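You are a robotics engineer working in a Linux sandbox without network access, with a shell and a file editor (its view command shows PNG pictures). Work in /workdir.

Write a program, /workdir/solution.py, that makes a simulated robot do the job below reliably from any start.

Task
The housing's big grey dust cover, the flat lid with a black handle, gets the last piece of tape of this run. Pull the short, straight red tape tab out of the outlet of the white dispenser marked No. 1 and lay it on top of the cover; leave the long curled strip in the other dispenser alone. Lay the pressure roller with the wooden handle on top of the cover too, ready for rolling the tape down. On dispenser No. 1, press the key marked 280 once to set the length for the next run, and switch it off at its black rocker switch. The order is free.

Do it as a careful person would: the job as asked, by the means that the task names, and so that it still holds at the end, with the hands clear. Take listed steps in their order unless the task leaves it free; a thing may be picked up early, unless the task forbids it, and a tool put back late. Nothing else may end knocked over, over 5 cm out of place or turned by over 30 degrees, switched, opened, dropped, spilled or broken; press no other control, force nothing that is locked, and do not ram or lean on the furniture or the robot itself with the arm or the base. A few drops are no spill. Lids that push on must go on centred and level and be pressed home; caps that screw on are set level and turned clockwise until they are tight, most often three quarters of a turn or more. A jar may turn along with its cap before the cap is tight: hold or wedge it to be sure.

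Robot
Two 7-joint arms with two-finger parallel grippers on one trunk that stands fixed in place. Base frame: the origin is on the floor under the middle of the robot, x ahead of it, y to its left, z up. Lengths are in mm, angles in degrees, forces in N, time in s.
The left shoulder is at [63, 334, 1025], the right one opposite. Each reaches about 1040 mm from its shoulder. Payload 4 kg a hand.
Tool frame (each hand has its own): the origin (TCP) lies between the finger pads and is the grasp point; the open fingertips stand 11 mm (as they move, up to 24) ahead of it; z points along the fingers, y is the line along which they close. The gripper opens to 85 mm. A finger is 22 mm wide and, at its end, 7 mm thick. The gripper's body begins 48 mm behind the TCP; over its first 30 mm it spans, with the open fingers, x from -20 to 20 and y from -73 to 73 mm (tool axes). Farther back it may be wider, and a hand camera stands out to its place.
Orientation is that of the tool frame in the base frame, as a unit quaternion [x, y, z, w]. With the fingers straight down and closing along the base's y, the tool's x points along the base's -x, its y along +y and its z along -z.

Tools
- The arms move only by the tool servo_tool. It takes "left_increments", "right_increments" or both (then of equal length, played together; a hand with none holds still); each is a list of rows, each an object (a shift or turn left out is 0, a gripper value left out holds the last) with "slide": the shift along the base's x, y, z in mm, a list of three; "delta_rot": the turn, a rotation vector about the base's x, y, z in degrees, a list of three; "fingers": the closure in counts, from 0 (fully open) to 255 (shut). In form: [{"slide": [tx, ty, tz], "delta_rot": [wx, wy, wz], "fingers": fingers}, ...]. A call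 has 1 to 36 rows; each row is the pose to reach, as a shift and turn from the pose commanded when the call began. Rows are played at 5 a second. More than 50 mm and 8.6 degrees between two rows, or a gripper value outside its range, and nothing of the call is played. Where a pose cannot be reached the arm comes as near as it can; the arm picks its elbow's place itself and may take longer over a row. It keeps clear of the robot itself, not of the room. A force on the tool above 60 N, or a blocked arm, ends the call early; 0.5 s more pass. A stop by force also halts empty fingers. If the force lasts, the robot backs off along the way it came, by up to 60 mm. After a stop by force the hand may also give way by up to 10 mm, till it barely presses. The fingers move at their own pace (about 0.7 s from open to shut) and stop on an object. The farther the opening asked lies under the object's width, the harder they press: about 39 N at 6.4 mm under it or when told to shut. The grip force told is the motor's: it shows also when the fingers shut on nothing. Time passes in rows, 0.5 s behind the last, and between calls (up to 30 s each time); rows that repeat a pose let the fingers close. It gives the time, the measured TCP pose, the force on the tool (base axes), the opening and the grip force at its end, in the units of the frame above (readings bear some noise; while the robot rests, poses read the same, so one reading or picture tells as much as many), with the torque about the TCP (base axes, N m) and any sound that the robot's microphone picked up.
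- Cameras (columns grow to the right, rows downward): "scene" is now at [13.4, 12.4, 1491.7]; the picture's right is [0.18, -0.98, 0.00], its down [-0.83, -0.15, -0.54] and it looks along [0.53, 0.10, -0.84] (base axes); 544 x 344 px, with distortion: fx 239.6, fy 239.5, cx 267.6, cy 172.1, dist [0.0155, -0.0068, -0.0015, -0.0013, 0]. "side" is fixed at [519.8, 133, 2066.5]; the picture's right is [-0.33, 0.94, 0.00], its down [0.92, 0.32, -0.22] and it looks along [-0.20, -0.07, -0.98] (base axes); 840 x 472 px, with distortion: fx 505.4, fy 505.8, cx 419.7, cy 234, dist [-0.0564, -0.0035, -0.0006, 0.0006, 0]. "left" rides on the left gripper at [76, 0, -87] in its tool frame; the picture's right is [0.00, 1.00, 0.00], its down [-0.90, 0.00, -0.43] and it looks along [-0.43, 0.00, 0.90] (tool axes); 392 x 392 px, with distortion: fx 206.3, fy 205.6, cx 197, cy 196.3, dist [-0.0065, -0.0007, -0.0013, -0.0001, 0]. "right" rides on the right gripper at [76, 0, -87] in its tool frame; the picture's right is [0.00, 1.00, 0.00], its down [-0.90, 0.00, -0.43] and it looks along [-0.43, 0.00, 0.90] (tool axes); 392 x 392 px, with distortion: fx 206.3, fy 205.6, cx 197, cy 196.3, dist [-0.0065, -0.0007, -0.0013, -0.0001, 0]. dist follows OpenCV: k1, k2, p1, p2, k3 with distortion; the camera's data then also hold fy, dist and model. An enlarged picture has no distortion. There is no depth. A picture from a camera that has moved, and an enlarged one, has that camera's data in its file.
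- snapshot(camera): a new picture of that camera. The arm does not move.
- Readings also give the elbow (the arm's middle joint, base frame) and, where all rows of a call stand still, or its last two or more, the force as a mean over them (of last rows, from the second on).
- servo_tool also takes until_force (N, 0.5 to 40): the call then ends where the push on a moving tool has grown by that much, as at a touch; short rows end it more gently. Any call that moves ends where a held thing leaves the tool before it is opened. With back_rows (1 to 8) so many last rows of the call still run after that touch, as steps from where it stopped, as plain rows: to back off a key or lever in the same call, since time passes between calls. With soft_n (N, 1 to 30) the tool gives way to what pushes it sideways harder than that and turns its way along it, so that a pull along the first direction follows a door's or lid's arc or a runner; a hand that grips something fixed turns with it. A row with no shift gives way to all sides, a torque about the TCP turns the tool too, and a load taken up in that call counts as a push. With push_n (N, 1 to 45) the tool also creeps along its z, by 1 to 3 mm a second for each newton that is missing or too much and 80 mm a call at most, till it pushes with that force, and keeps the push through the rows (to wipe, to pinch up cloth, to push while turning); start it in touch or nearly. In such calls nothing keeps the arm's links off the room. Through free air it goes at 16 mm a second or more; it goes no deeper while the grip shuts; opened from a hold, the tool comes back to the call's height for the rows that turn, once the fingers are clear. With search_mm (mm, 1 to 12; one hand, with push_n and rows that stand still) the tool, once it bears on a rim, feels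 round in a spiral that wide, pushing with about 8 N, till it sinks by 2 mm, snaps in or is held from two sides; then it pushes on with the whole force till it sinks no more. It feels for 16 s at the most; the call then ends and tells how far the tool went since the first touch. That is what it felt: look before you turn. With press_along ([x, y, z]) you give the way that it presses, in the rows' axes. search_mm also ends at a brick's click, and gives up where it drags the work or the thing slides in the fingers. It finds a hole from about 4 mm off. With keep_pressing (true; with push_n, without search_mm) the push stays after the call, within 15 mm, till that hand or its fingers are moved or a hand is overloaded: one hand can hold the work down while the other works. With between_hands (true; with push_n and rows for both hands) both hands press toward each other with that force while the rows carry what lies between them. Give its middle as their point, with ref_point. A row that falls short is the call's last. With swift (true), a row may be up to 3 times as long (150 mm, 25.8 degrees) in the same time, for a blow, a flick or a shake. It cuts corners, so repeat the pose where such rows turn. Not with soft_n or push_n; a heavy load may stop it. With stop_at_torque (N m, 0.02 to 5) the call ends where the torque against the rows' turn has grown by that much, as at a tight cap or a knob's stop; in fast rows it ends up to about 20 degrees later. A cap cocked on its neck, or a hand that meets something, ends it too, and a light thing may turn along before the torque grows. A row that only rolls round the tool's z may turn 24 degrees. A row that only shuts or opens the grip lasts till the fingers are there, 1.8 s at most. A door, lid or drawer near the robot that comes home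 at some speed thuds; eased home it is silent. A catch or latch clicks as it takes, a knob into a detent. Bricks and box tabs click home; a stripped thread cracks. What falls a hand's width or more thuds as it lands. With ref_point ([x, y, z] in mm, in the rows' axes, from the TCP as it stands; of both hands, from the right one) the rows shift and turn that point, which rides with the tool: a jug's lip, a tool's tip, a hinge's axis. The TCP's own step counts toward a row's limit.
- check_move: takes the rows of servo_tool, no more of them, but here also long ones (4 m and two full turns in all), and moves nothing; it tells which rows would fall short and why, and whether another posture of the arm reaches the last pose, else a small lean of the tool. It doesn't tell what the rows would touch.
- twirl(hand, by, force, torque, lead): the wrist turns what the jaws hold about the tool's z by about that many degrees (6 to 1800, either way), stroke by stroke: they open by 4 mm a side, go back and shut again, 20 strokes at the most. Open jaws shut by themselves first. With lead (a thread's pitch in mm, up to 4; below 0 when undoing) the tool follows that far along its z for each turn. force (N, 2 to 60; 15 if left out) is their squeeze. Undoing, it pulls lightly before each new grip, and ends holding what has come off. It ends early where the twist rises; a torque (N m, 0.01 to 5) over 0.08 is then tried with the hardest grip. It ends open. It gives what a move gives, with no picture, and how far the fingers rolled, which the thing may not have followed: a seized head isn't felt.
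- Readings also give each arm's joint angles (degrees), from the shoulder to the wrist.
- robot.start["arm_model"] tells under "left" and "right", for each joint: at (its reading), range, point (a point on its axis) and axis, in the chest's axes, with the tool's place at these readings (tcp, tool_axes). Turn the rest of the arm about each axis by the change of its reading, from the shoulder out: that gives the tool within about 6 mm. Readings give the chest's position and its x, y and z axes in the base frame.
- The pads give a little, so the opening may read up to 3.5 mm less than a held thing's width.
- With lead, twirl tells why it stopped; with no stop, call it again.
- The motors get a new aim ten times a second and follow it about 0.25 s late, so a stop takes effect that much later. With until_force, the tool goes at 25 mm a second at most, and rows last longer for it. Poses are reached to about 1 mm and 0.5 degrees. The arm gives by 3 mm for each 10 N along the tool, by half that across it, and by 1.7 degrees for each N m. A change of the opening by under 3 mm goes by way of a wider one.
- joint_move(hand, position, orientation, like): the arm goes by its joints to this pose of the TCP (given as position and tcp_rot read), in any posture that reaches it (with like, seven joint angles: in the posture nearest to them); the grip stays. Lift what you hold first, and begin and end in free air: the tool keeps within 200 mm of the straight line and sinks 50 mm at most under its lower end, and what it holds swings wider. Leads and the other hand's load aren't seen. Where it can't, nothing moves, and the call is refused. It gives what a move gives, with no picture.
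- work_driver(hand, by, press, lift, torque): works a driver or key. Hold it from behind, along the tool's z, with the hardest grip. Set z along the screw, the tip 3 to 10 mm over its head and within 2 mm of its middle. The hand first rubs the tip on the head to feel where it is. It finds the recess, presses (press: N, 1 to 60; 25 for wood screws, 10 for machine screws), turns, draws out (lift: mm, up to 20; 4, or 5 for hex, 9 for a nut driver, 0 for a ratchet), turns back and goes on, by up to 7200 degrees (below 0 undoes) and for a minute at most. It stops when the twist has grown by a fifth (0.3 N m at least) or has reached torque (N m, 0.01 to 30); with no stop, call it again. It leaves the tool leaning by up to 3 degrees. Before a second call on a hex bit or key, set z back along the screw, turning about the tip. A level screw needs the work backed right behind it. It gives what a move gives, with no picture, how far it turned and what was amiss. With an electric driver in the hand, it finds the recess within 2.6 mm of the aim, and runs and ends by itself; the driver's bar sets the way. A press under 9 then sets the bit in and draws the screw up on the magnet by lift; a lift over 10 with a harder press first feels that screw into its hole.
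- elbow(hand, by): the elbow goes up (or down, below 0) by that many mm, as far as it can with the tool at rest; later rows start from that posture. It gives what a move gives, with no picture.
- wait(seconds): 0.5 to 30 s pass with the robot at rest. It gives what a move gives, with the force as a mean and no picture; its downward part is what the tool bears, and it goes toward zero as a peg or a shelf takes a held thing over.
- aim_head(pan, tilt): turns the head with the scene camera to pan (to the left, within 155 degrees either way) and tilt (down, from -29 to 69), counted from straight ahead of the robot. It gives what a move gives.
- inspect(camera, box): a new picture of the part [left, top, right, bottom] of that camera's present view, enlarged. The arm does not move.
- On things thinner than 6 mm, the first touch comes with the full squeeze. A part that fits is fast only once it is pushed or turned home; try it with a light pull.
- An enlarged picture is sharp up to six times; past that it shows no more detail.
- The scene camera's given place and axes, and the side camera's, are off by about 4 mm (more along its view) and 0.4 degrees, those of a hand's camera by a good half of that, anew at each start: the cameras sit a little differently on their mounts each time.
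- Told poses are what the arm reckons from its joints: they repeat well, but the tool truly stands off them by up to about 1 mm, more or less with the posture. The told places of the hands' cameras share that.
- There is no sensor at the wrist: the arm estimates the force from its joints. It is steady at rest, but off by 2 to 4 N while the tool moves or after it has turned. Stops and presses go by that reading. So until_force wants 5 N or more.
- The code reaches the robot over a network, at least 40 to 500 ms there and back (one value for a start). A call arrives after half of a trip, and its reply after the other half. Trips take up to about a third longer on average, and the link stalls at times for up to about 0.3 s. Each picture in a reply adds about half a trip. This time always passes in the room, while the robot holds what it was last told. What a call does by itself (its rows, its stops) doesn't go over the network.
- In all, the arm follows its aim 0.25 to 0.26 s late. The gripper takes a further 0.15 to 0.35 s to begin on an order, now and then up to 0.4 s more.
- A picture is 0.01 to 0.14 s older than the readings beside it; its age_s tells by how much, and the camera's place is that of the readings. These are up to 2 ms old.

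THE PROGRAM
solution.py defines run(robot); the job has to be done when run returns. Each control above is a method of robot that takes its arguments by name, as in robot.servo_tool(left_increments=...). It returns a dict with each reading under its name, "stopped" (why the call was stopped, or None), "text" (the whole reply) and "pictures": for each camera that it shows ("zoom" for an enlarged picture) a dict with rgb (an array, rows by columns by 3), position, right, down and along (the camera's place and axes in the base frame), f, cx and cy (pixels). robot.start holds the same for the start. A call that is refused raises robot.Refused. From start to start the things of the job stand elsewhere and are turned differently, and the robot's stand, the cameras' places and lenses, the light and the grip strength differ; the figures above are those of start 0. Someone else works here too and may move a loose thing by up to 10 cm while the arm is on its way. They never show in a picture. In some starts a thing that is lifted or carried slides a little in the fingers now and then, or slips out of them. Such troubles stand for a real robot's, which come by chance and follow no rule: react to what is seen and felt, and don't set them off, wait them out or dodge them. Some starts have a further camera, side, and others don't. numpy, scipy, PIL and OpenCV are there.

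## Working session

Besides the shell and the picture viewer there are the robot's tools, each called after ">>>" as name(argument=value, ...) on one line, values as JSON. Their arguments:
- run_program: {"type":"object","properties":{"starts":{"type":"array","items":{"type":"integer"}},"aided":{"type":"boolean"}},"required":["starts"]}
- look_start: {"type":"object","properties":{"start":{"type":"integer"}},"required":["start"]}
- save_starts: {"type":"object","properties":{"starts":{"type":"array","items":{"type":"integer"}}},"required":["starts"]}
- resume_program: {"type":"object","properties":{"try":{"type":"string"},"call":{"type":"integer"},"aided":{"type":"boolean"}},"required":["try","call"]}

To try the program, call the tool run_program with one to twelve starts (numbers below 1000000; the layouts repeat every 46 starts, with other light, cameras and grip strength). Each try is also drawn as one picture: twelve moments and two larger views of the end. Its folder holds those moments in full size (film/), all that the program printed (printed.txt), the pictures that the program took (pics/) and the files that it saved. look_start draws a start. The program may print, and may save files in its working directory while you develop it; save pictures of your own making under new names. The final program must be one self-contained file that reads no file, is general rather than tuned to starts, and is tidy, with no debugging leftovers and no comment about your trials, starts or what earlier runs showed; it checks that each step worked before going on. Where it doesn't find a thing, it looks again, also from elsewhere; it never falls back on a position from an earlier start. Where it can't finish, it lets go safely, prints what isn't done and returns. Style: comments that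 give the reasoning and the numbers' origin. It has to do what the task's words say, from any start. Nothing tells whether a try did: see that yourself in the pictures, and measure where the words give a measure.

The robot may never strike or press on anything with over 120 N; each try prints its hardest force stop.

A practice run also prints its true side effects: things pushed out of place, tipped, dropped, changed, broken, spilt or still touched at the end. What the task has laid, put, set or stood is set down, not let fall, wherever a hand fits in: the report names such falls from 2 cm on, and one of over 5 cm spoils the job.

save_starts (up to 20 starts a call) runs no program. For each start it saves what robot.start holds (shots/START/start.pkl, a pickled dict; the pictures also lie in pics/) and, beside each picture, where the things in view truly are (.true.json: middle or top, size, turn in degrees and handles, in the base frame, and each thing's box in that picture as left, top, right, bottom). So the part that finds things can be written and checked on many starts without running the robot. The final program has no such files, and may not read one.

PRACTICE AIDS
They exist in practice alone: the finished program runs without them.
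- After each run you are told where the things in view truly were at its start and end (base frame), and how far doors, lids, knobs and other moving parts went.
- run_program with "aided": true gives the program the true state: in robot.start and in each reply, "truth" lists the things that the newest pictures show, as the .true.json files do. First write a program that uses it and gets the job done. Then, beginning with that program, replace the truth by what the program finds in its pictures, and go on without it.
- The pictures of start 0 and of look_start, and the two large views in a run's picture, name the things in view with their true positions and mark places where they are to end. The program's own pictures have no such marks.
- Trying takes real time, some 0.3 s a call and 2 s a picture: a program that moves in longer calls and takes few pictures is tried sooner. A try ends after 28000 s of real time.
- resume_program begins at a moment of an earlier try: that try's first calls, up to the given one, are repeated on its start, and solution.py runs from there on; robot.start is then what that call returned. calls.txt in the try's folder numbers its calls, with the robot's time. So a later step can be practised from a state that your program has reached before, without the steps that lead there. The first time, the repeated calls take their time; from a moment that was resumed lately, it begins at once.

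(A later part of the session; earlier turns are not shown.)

```bash
cd /workdir && sed -n 560,1100p solution.py
```

```text
    def travel(self, pose, clear_z):
        """Go to the pose, crossing over at the clear height or above it."""
        self.go(*[(np.append(position[:2], max(position[2], clear_z)), axes)
                  for position, axes in (self.shifted(0), pose)], pose)

    def can_reach(self, poses):
        reply = self.rig.call("check_move", **{f"{self.side}_increments": self.rows(poses)})
        return "every row is in reach" in reply["text"]

    def swing(self, pose, joints):
        """Go by the joints, which also settles the arm's posture.  Where the robot finds no way,
        it may find one from nearer by."""
        for _ in range(4):
            try:
                self.rig.call("joint_move", hand=self.side, position=pose[0].tolist(), like=joints,
                              orientation=Rotation.from_matrix(pose[1]).as_quat().tolist())
            except Trouble:
                shift = (pose[0] - self.position) / 2
                self.play([self.shifted(np.append(shift[:2], max(shift[2], 0)))], 45.0)
            if self.is_at(pose):
                return
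        raise Trouble(f"the {self.side} arm didn't get into its posture")

    def park(self, clear_z):
        """Straight up first, and again if a thing that left the fingers has ended that early."""
        for _ in range(3):
            if self.position[2] < clear_z - 5:
                self.play([self.shifted((clear_z - self.position[2]) * UP)], 45.0)
        if not self.is_at(self.rest):
            self.swing(self.rest, self.rest_joints)

    def grip(self, gap):
        self.servo([{"fingers": round(255 * (1 - gap / FULL_GAP))}])


# ------------------------------------------------------------------------------------- the job

ATTEMPTS = 4
HEAD_VIEWS = ((0, 56), (30, 54), (-30, 54), (0, 40))  # pan and tilt
CLEARANCE = 270.0      # TCP over the bench in transit: the tips pass 60 over the tallest tape roll
VIEW_HEIGHT = 210.0    # the right camera over the deck, which keeps that hand at the clearance
EYE_DOUBT = 12.0       # the most that a hand's camera may be off: four times its usual 3
PRESS_FORCE = 8.0      # N: a key or the rocker needs about 3, and the reading may be off by 4

ROLLER_GAP = 40.0      # 9 to spare on each side of the handle, yet narrow beside the dispenser
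ROLLER_GRASP_U = 44.0  # the handle's front end, where the roller balances and so stays level
ROLLER_FELT = (17.0, 22.4)  # the handle tapers: the fingers read 20.5 there, and 23 at its middle
NECK_FELT = 4.0        # what they still read on its thinnest part, the 6 mm neck
ROLLER_LIFT = 34.0     # well over the cover's edge, and no real fall if the roller slips
LEANS = (0, 5, 10, 15, 20, 25)  # of the hand beside the dispenser; past 10 the hold gets shallow
ROLLER_SITE = (-10.0, -230.0)  # on the cover: between its handle and its nearer end

# The tab is pinched flat, one pad above and one below.  There is no room for the arm straight in
# front of the outlet, so the fingers come in askew, from the left, and pinch with a corner.
TAB_SKEWS = (55, 50, 60, 45, 65)
TAB_GAP = 35.0
TAB_BITE = 13.0        # of the tab's tip in the pads: a firm hold with little glue on the lower one
TAPE_FELT = 0.4        # the shut fingers read 0 when empty and about 1.1 on the tape
TAB_POSTURE = [80, 35, 0, 115, -45, -45, 80]  # the elbow up, clear of the bench and the pole
TAB_SITE = (-55.0, -115.0)  # on the cover, beside its lettering: where the tab's far end comes down
# A straight pull shears the glue on the shelf and drags the whole dispenser along, so the tab is
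# peeled: its tip swings up round the shelf's edge and follows the line of parting inwards.  These
# are (u, height, pitch) of the pinch.
PEEL = ((0.3, 3.4, 9), (1.1, 6.8, 18), (2.5, 10.2, 27), (4.5, 13.6, 36), (7, 17, 45),
        (14, 34, 45), (9, 50, 45), (-15, 70, 45))
# The free 48 mm may hang up to 35 degrees steeper than the pads point.  So they meet the cover at
# a flat pitch and trailing, which lands them on their glue side; then the pinch swings down round
# the stuck end, and steepens only as fast as the gripper's knuckles need to stay off the cover.
LAY = ((-13, 57, 35), (-24, 45, 35), (-31, 37, 40), (-36, 30, 45), (-40, 21.5, 55), (-42.5, 14, 66),
       (-43.5, 6, 80))
LAY_YAWS = (0, -15, -30, 15)  # of the tab on the cover, for the arm to choose from


class Pinch:
    """The left hand's poses for a tab that is pinched at that place and with that skew."""

    def __init__(self, place, skew):
        self.place, self.skew = place, skew

    def pose(self, u, h, pitch, place=None):
        """The pads' corner at u, h, the tape along u, and its free end dipped by the pitch."""
        place = place or self.place
        along = cos(self.skew) * place.u - sin(self.skew) * place.v
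        axes = turn(place.v, pitch) @ np.column_stack([np.cross(-UP, along), -UP, along])
        return place.at(u, 0, h) - axes @ PAD_CORNER, axes

    def stage(self):
        """High over the outlet, where the arm can take its posture in free air."""
        return self.pose(10, 220, 45)

    def way_in(self):
        """Down past the tab's tip with 9 mm to spare, from where it slides between the pads."""
        return [self.pose(-TAB_BITE - 9, h, pitch) for h, pitch in ((130, 20), (50, 0), (0, 0))]

    def way_out(self):
        return [self.pose(*knot) for knot in PEEL]

    def way_over(self, cover):
        """Over the deck to the cover, on a bow that keeps the wrist away from the shoulder."""
        start, end = self.pose(0, 170, 55), self.pose(-10, 130, 55, cover.shifted(*TAB_SITE))
        bow = np.append((start[0] + end[0])[:2] / 2 + (120, 0), start[0][2])
        return [start, (bow, end[1]), end]

    def way_down(self, site):
        return [self.pose(*knot, site) for knot in ((-10, 100, 35), *LAY)]

    def way_off(self, site):
        """Back along the tape, which peels it off the lower pad and only shears the laid part."""
        u, h, pitch = LAY[-1]
        return [self.pose(u - 25, h + rise, pitch, site) for rise in (0, 70)]


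class Job:
    def __init__(self, robot):
        self.rig = Rig(robot)
        self.left, self.right = self.rig.left, self.rig.right
        self.bench, self.bench_felt = USUAL_BENCH, False
        self.dispenser = None
        self.roller_set_down = self.tab_let_go = False
        self.pinch = None  # set while the left hand holds the tab

    # ---- Looking about.

    @property
    def clear_z(self):
        return self.bench + CLEARANCE

    def park(self):
        self.right.park(self.clear_z)
        self.left.park(self.clear_z)

    def views(self):
        """Pictures of the bench for as long as they are wanted: from the head, turned this way
        and that, and then from each hand, held high over its half."""
        self.park()
        for pan, tilt in HEAD_VIEWS:
            self.rig.call("aim_head", pan=pan, tilt=tilt)
            yield self.rig.look("scene")
        for hand, y in ((self.left, 230), (self.right, -200)):
            hand.travel((np.array([510, y, hand.rest[0][2]]), hand.rest[1]), self.clear_z)
            yield self.rig.look(hand.side)
            self.park()

    def search(self, name, find):
        for picture in self.views():
            place = find(picture)
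            if place:
                return place
        raise Trouble(f"{name} is nowhere to be seen")

    def search_cover(self):
        top_z = self.bench + COVER_THICK
        return self.search("the cover", lambda picture: find_cover(picture, top_z))

    def search_roller(self):
        ahead = Place((500, 100, self.bench + HANDLE[1] / 2), 0)
        return self.search("the roller", lambda picture: find_roller(picture, ahead, 750, 2.5))

    def moved_cover(self, cover):
        """The cover's new place if it has been moved while the hand was on its way, else None."""
        self.rig.call("aim_head", pan=HEAD_VIEWS[1][0], tilt=HEAD_VIEWS[1][1])
        picture = self.rig.look("scene")
        if not bench_shows(picture, cover):
            return None
        seen = find_cover(picture, cover.origin[2])
        if not seen:
            raise Trouble("the cover isn't where it was")
        return seen

    # ---- Finding dispenser No. 1.

    def measure(self, guess):
        """A dispenser's place, seen with the right camera from where it is, with the picture and
        an enlarged one of the panel."""
        picture = self.rig.look("right")
        image, yaws = whiteness(picture), guess.yaw + np.arange(-12, 13, 2)
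        heights = [0] if self.bench_felt else range(-24, 25, 8)
        fits = [match(picture, image, PANEL_PATTERN, guess.at(h=h), 45, 1.5, yaws, 20)[0]
                for h in heights]
        score, place = max(fits, key=lambda item: item[0])
        if score < 0.65:
            raise Trouble("the dispenser isn't where it was")
        close = self.rig.zoom(picture, place, PANEL[0] / 2 + 12, PANEL[1] / 2 + 8)
        return fit_panel(close, place, self.bench_felt), picture, close

    def sight(self, guess, u=0.0, v=0.0, yaw=-90.0):
        """The same from straight over that point of it."""
        axes = fingers_down(guess.yaw + yaw)
        self.right.travel((guess.at(u, v, VIEW_HEIGHT) - axes @ self.right.eye, axes), self.clear_z)
        return self.measure(guess)

    def find_number_one(self):
        """Read the dispensers' labels, from the left on, till one says No. 1."""
        for view in self.views():
            seen = find_dispensers(view, self.bench + DECK)
            for rough in sorted(seen, key=lambda place: -place.origin[1]):
                try:
                    place, picture, _ = self.sight(rough)
                except Trouble:
                    continue
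                digit = place.shifted(*NUMBER_UV)
                label = self.rig.zoom(picture, digit, 15, 15)
                scores = read(label, 255 - whiteness(label), digit, NUMBER_FIGURES, ("1", "2"))
                if scores["1"] > max(scores["2"], 0.55):
                    return place
            self.park()
        raise Trouble("dispenser No. 1 is nowhere to be seen")

    def true_up(self):
        """The right camera sits some 3 mm off its told place.  Sights with the hand turned half
        round err opposite ways, so the truth lies midway; the deck's height is felt."""
        hand, sights = self.right, []
        for yaw in (-270, -90):
            # By way of the yaw between the two, since the wrist can't go the other way round.
            hand.go((hand.position, fingers_down(self.dispenser.yaw - 180)))
            sights.append(self.sight(self.dispenser, yaw=yaw)[0])
        turned, seen = sights
        if not (seen.near(self.dispenser, 5, 2) and turned.near(seen, 2 * EYE_DOUBT, 3)):
            raise Trouble("the dispenser has been moved")
        self.dispenser = Place((seen.origin + turned.origin) / 2, seen.yaw)
        hand.eye_error += hand.axes.T @ (seen.origin - self.dispenser.origin)
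        deck_z, _ = self.press(*BARE_UV, 0.0)
        if deck_z is None or abs(deck_z - self.dispenser.origin[2]) > EYE_DOUBT:
            raise Trouble("the deck wasn't felt where it was seen")
        hand.eye_error += hand.axes.T @ UP * (self.dispenser.origin[2] - deck_z)
        self.dispenser = self.dispenser.at_height(deck_z)
        self.bench, self.bench_felt = deck_z - DECK, True

    def sight_number_one(self, u=0.0, v=0.0):
        """A fresh look at No. 1, which is searched for first unless its place is known."""
        self.dispenser = self.dispenser or self.find_number_one()
        try:
            if not self.bench_felt:
                self.true_up()
            self.dispenser, picture, close = self.sight(self.dispenser, u, v)
        except Trouble:
            self.dispenser = None
            raise
        return picture, close

    # ---- The controls.

    def press(self, u, v, top):
        """Press straight down on the deck with the shut fingers and let go in the same call, so
        that a key isn't held or made to chatter.  The fingers close along u: their 14 mm fit
        between the neighbouring keys.  Gives the height at which the tips met the force (or None)
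        and whether something clicked."""
        hand, axes = self.right, fingers_down(self.dispenser.yaw - 90)
        hand.grip(SHUT)
        hand.travel((self.dispenser.at(u, v, top + TIP + 45), axes), self.clear_z)
        if v == 0 and not self.measure(self.dispenser)[0].near(self.dispenser, 3.5, 2):
            raise Trouble("the dispenser has been moved")
        hand.creep((self.dispenser.at(u, v, top + TIP + EYE_DOUBT + 2), axes))
        depth = round(2 * EYE_DOUBT) + 9  # the doubt both ways, and the give of the key and the arm
        rows = [{"slide": [0, 0, -row]} for row in range(1, depth + 1)] + [{"slide": [0, 0, 0]}]
        reply = hand.servo(rows, until_force=PRESS_FORCE, back_rows=1)
        touch_z = hand.position[2] - depth - TIP if "a touch in row" in reply["text"] else None
        return touch_z, "click" in str(reply.get("heard"))

    def set_length(self):
        """The display doesn't answer the key.  Its click tells that it took, and so does a touch
        at the end of its travel; only without either is it safe to press again."""
        for u, v in ((0, 0), (-40, 25), (40, -25)):  # from elsewhere, a gleam lies elsewhere
            _, close = self.sight_number_one(u, v)
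            key_u = find_key(close, self.dispenser, "280")
            if key_u is not None:
                break
        else:
            raise Trouble("the keys can't be read")
        touch_z, clicked = self.press(key_u, 0, KEY_TOP)
        bottom = self.dispenser.at(h=KEY_TOP - KEY_TRAVEL)[2]
        if not (clicked or touch_z is not None and touch_z < bottom + KEY_TRAVEL / 2):
            raise Trouble("the key didn't go down")

    def is_on(self):
        _, close = self.sight_number_one()
        return display_is_lit(close, self.dispenser)

    def switch_off(self):
        if self.is_on():
            self.press(ROCKER_OFF_U, 0, ROCKER_TOP)
            if self.is_on():
                raise Trouble("the display is still lit")

    # ---- The roller.

    def roller_pose(self, roller, height, lean=0):
        """The fingers straddle the handle, the hand leaning away from the dispenser; at height 0
        their lowest corner is 4 mm over what it lies on.  Of the two yaws that do so, the left
        wrist can reach the one between -30 and 150."""
        axes = fingers_down(wrap(roller.yaw - 60, 180) + 60)
        if lean:
            z = -cos(lean) * UP - sin(lean) * self.dispenser.v
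            y = unit(np.cross(z, axes[:, 0]))
            axes = np.column_stack([np.cross(y, z), y, z])
        back = (4 - HANDLE[1] / 2 - np.min(GRIPPER @ axes[2])) / cos(lean)
        return roller.at(ROLLER_GRASP_U) - (back + height) * axes[:, 2], axes

    def lean_for(self, roller):
        """The least lean that keeps the gripper 5 mm off the dispenser."""
        if not self.dispenser:
            return 0
        for lean in LEANS:
            position, axes = self.roller_pose(roller, 0, lean)
            corners = self.dispenser.local(position + GRIPPER @ axes.T)[:, :2]
            if not np.any(np.all((corners + 5 > HOUSING[0]) & (corners - 5 < HOUSING[1]), axis=1)):
                break
        return lean

    def pick_roller(self, roller):
        hand = self.left
        hand.grip(ROLLER_GAP)
        for _ in range(ATTEMPTS):
            hand.travel(self.roller_pose(roller, 190), self.clear_z)
            roller = find_roller(self.rig.look("left"), roller, 220, 1.0)
            if not roller:
                raise Trouble("the roller isn't where it was")
            lean = self.lean_for(roller)
            hand.go(self.roller_pose(roller, 190, lean))
            hand.creep(self.roller_pose(roller, 50, lean), step=5)
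            # From here the gripper may hide the wheel, but the handle tells if it still lies there.
            if not any(handle.near(roller, 12, 8)
                       for handle in find_handles(self.rig.look("left"), roller, 100, 1.0)):
                continue
            hand.creep(self.roller_pose(roller, 0, lean))
            hand.grip(SHUT)
            if not ROLLER_FELT[0] < hand.gap < ROLLER_FELT[1]:
                raise Trouble("the fingers missed the end of the roller's handle")
            if lean <= 10:
                return roller
            # A shallow hold only serves to draw the roller out to where the hand can stand upright.
            roller = Place(roller.origin + 35 * self.dispenser.v, roller.yaw)
            hand.creep(self.roller_pose(roller, 2, lean))
            hand.grip(ROLLER_GAP)
            hand.creep(hand.shifted(-40 * hand.axes[:, 2]))
        raise Trouble("the roller doesn't stay where it is")

    def lift_roller(self, roller):
        """An end that hangs down would shove the cover along.  A tilt of 15 degrees leaves under
        0.7 of the shape in place that the hand's camera sees; then the hand lifts the end clear."""
        hand, before = self.left, roller_shape(self.rig.look("left"), roller)
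        hand.creep(hand.shifted(ROLLER_LIFT * UP))
        if not hand.holds(NECK_FELT):
            raise Trouble("the roller has slipped")
        after = roller_shape(self.rig.look("left"), roller.shifted(h=ROLLER_LIFT))
        if overlap(before, after) < 0.7:
            hand.creep(hand.shifted((ROLLER_GRASP_U - ROLLER_U[0] - ROLLER_LIFT) * UP))

    def set_down(self):
        """Lower the roller till it bears, and let go.  If it hangs askew, one end meets the force
        early: then the hand goes on down and levels it.  Tells whether it was held to the last."""
        hand, level = self.left, self.bench + COVER_THICK + TIP + 4
        for _ in range(3):
            hand.play([hand.shifted((level - 6 - hand.position[2]) * UP)], 2.0, until_force=6)
            if hand.position[2] < level + 5:
                break
        held = hand.holds(NECK_FELT)
        hand.grip(ROLLER_GAP)
        return held

    def move_roller(self):
        hand, cover, roller = self.left, self.search_cover(), self.search_roller()
        if on_cover(cover, [roller.at(ROLLER_GRASP_U)]):  # as after a slip
            roller = roller.shifted(h=COVER_THICK)
        roller = self.pick_roller(roller)
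        middle = hand.axes.T @ (roller.at(np.mean(ROLLER_U)) - hand.position)
        self.lift_roller(roller)
        for _ in range(ATTEMPTS):
            axes = fingers_down(cover.yaw + 25)  # keeps the last joint off its limit over the cover
            end = np.append((cover.at(*ROLLER_SITE) - axes @ middle)[:2], hand.position[2])
            # Mostly sideways at first, and unturned, to get clear of what stands behind the roller.
            u, v, _ = cover.local(end) - cover.local(hand.position)
            hand.go(hand.shifted(u / 4 * cover.u + v / 2 * cover.v), (end, axes), step=20)
            cover = self.moved_cover(cover)
            if not cover:
                break
        if not self.set_down():
            raise Trouble("the roller has slipped")

    def roller_is_laid(self):
        return on_cover(self.search_cover(), self.search_roller().at(np.array(ROLLER_U)))

    def lay_roller(self):
        if not (self.roller_set_down and self.roller_is_laid()):
            self.roller_set_down = False
            self.move_roller()
            self.roller_set_down = True
            if not self.roller_is_laid():
                raise Trouble("the roller doesn't lie on the cover")

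    # ---- The tab.

    def sight_tab(self):
        """The place at which to pinch the tab, or None.  From over the deck's front edge the right
        camera sees both the panel and the outlet."""
        picture, _ = self.sight_number_one(-65, 30)
        outlet = self.dispenser.shifted(SHELF_U - TAB[0] / 2, OUTLET_V, SHELF_H)
        tip = find_tab_tip(self.rig.zoom(picture, outlet, 45, 45), self.dispenser)
        # The tip droops a little, and the pads reach less far to the right of their corner.
        return tip and tip.shifted(TAB_BITE, -2, -1.5)

    def pull_tab(self, cover):
        hand, place = self.left, self.sight_tab()
        if not place:
            raise Trouble("no short, straight tab stands out of the outlet")
        self.park()
        hand.grip(TAB_GAP)
        hand.swing(Pinch(place, TAB_SKEWS[0]).stage(), TAB_POSTURE)
        for pinch in (Pinch(place, skew) for skew in TAB_SKEWS):
            if hand.can_reach([*pinch.way_in(), pinch.pose(0, 0, 0), *pinch.way_out(),
                               *pinch.way_over(cover)]):
                break
        else:
            raise Trouble("the tab is out of reach")
        high, *low = pinch.way_in()
        hand.go(high, step=25)
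        hand.creep(*low, step=5)
        try:
            pinch.place = self.sight_tab()
            if not (pinch.place and pinch.place.near(place, 6, 4)):
                raise Trouble("the tab has been moved")
            hand.creep(pinch.pose(0, 0, 0))
            hand.grip(SHUT)
            if not hand.holds(TAPE_FELT):
                raise Trouble("the fingers missed the tab")
        except Trouble:
            hand.grip(TAB_GAP)  # and back off the tab, which a rising finger would bend
            hand.play([hand.shifted(-25 * place.u)], 4.0)
            raise
        self.pinch = pinch
        hand.creep(*pinch.way_out(), step=2.5)
        if not hand.holds(TAPE_FELT):
            raise Trouble("the tab didn't come away in the fingers")
        self.right.park(self.clear_z)

    def release_tab(self, way_off):
        """The lower pad sticks to the glue: opened by degrees, it peels off gently."""
        for gap in (10, 20, 30, 45):
            self.left.grip(gap)
        self.left.play(way_off, 5.0)

    def put_tab(self, cover):
        hand, pinch = self.left, self.pinch
        hand.go(*pinch.way_over(cover), step=25)
        for _ in range(ATTEMPTS):
            cover = self.moved_cover(cover) or cover
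            for site in (cover.shifted(*TAB_SITE, yaw=yaw) for yaw in LAY_YAWS):
                if hand.can_reach(pinch.way_down(site) + pinch.way_off(site)):
                    break
            else:
                raise Trouble("the cover is out of reach")
            high, *low = pinch.way_down(site)
            hand.go(high, step=25)
            hand.play(low, 3.0, until_force=GUARD)
            self.release_tab(pinch.way_off(site))
            hand.grip(SHUT)
            if not hand.holds(TAPE_FELT):
                self.pinch, self.tab_let_go = None, True
                return
        raise Trouble("the tab stays on the fingers")

    def lay_tab(self):
        if not self.tab_let_go:
            cover = self.search_cover()
            if self.pinch and self.left.holds(TAPE_FELT):
                self.left.swing(self.pinch.stage(), TAB_POSTURE)
            else:
                self.pull_tab(cover)
            self.put_tab(cover)
        cover = self.search_cover()
        site = cover.shifted(TAB_SITE[0] - TAB[0] / 2, TAB_SITE[1])
        self.search("the tab on the cover",
                    lambda picture: find_laid_tab(self.rig.zoom(picture, site, 120, 120), cover))

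    def return_tab(self):
        """A tab that can't be laid goes back onto its shelf, the way it came off."""
        if self.pinch and self.left.holds(TAPE_FELT):
            self.left.swing(self.pinch.stage(), TAB_POSTURE)
            self.left.play(self.pinch.way_out()[::-1], 5.0, until_force=GUARD)
            self.release_tab([self.left.shifted(-25 * self.pinch.place.u)])

    # ---- The whole.

    def withdraw(self):
        """Set down the roller if it is held, and take both hands out of the way."""
        try:
            if self.left.holds(NECK_FELT):
                self.set_down()
            self.park()
        except Trouble as trouble:
            print(f"While withdrawing: {trouble}.")

    def attempt(self, name, step):
        for _ in range(ATTEMPTS):
            try:
                step()
                return True
            except Trouble as trouble:
                print(f"While trying to {name}: {trouble}.")
                self.withdraw()
        return False


def run(robot):
    job = Job(robot)
    # The key only works while the dispenser is on.  The roller is checked once more at the end,
    # since the hand with the tab passes close to it.
    steps = [("press the key 280", job.set_length),
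             ("switch the dispenser off", job.switch_off),
             ("lay the roller on the cover", job.lay_roller),
             ("lay the tab on the cover", job.lay_tab),
             ("lay the roller on the cover", job.lay_roller)]
    done = {name: job.attempt(name, step) for name, step in steps}
    job.attempt("put back the tab", job.return_tab)
    job.withdraw()
    missing = [name for name in done if not done[name]]
    print(f"Not done: {'; '.join(missing)}." if missing else "All done.")
```

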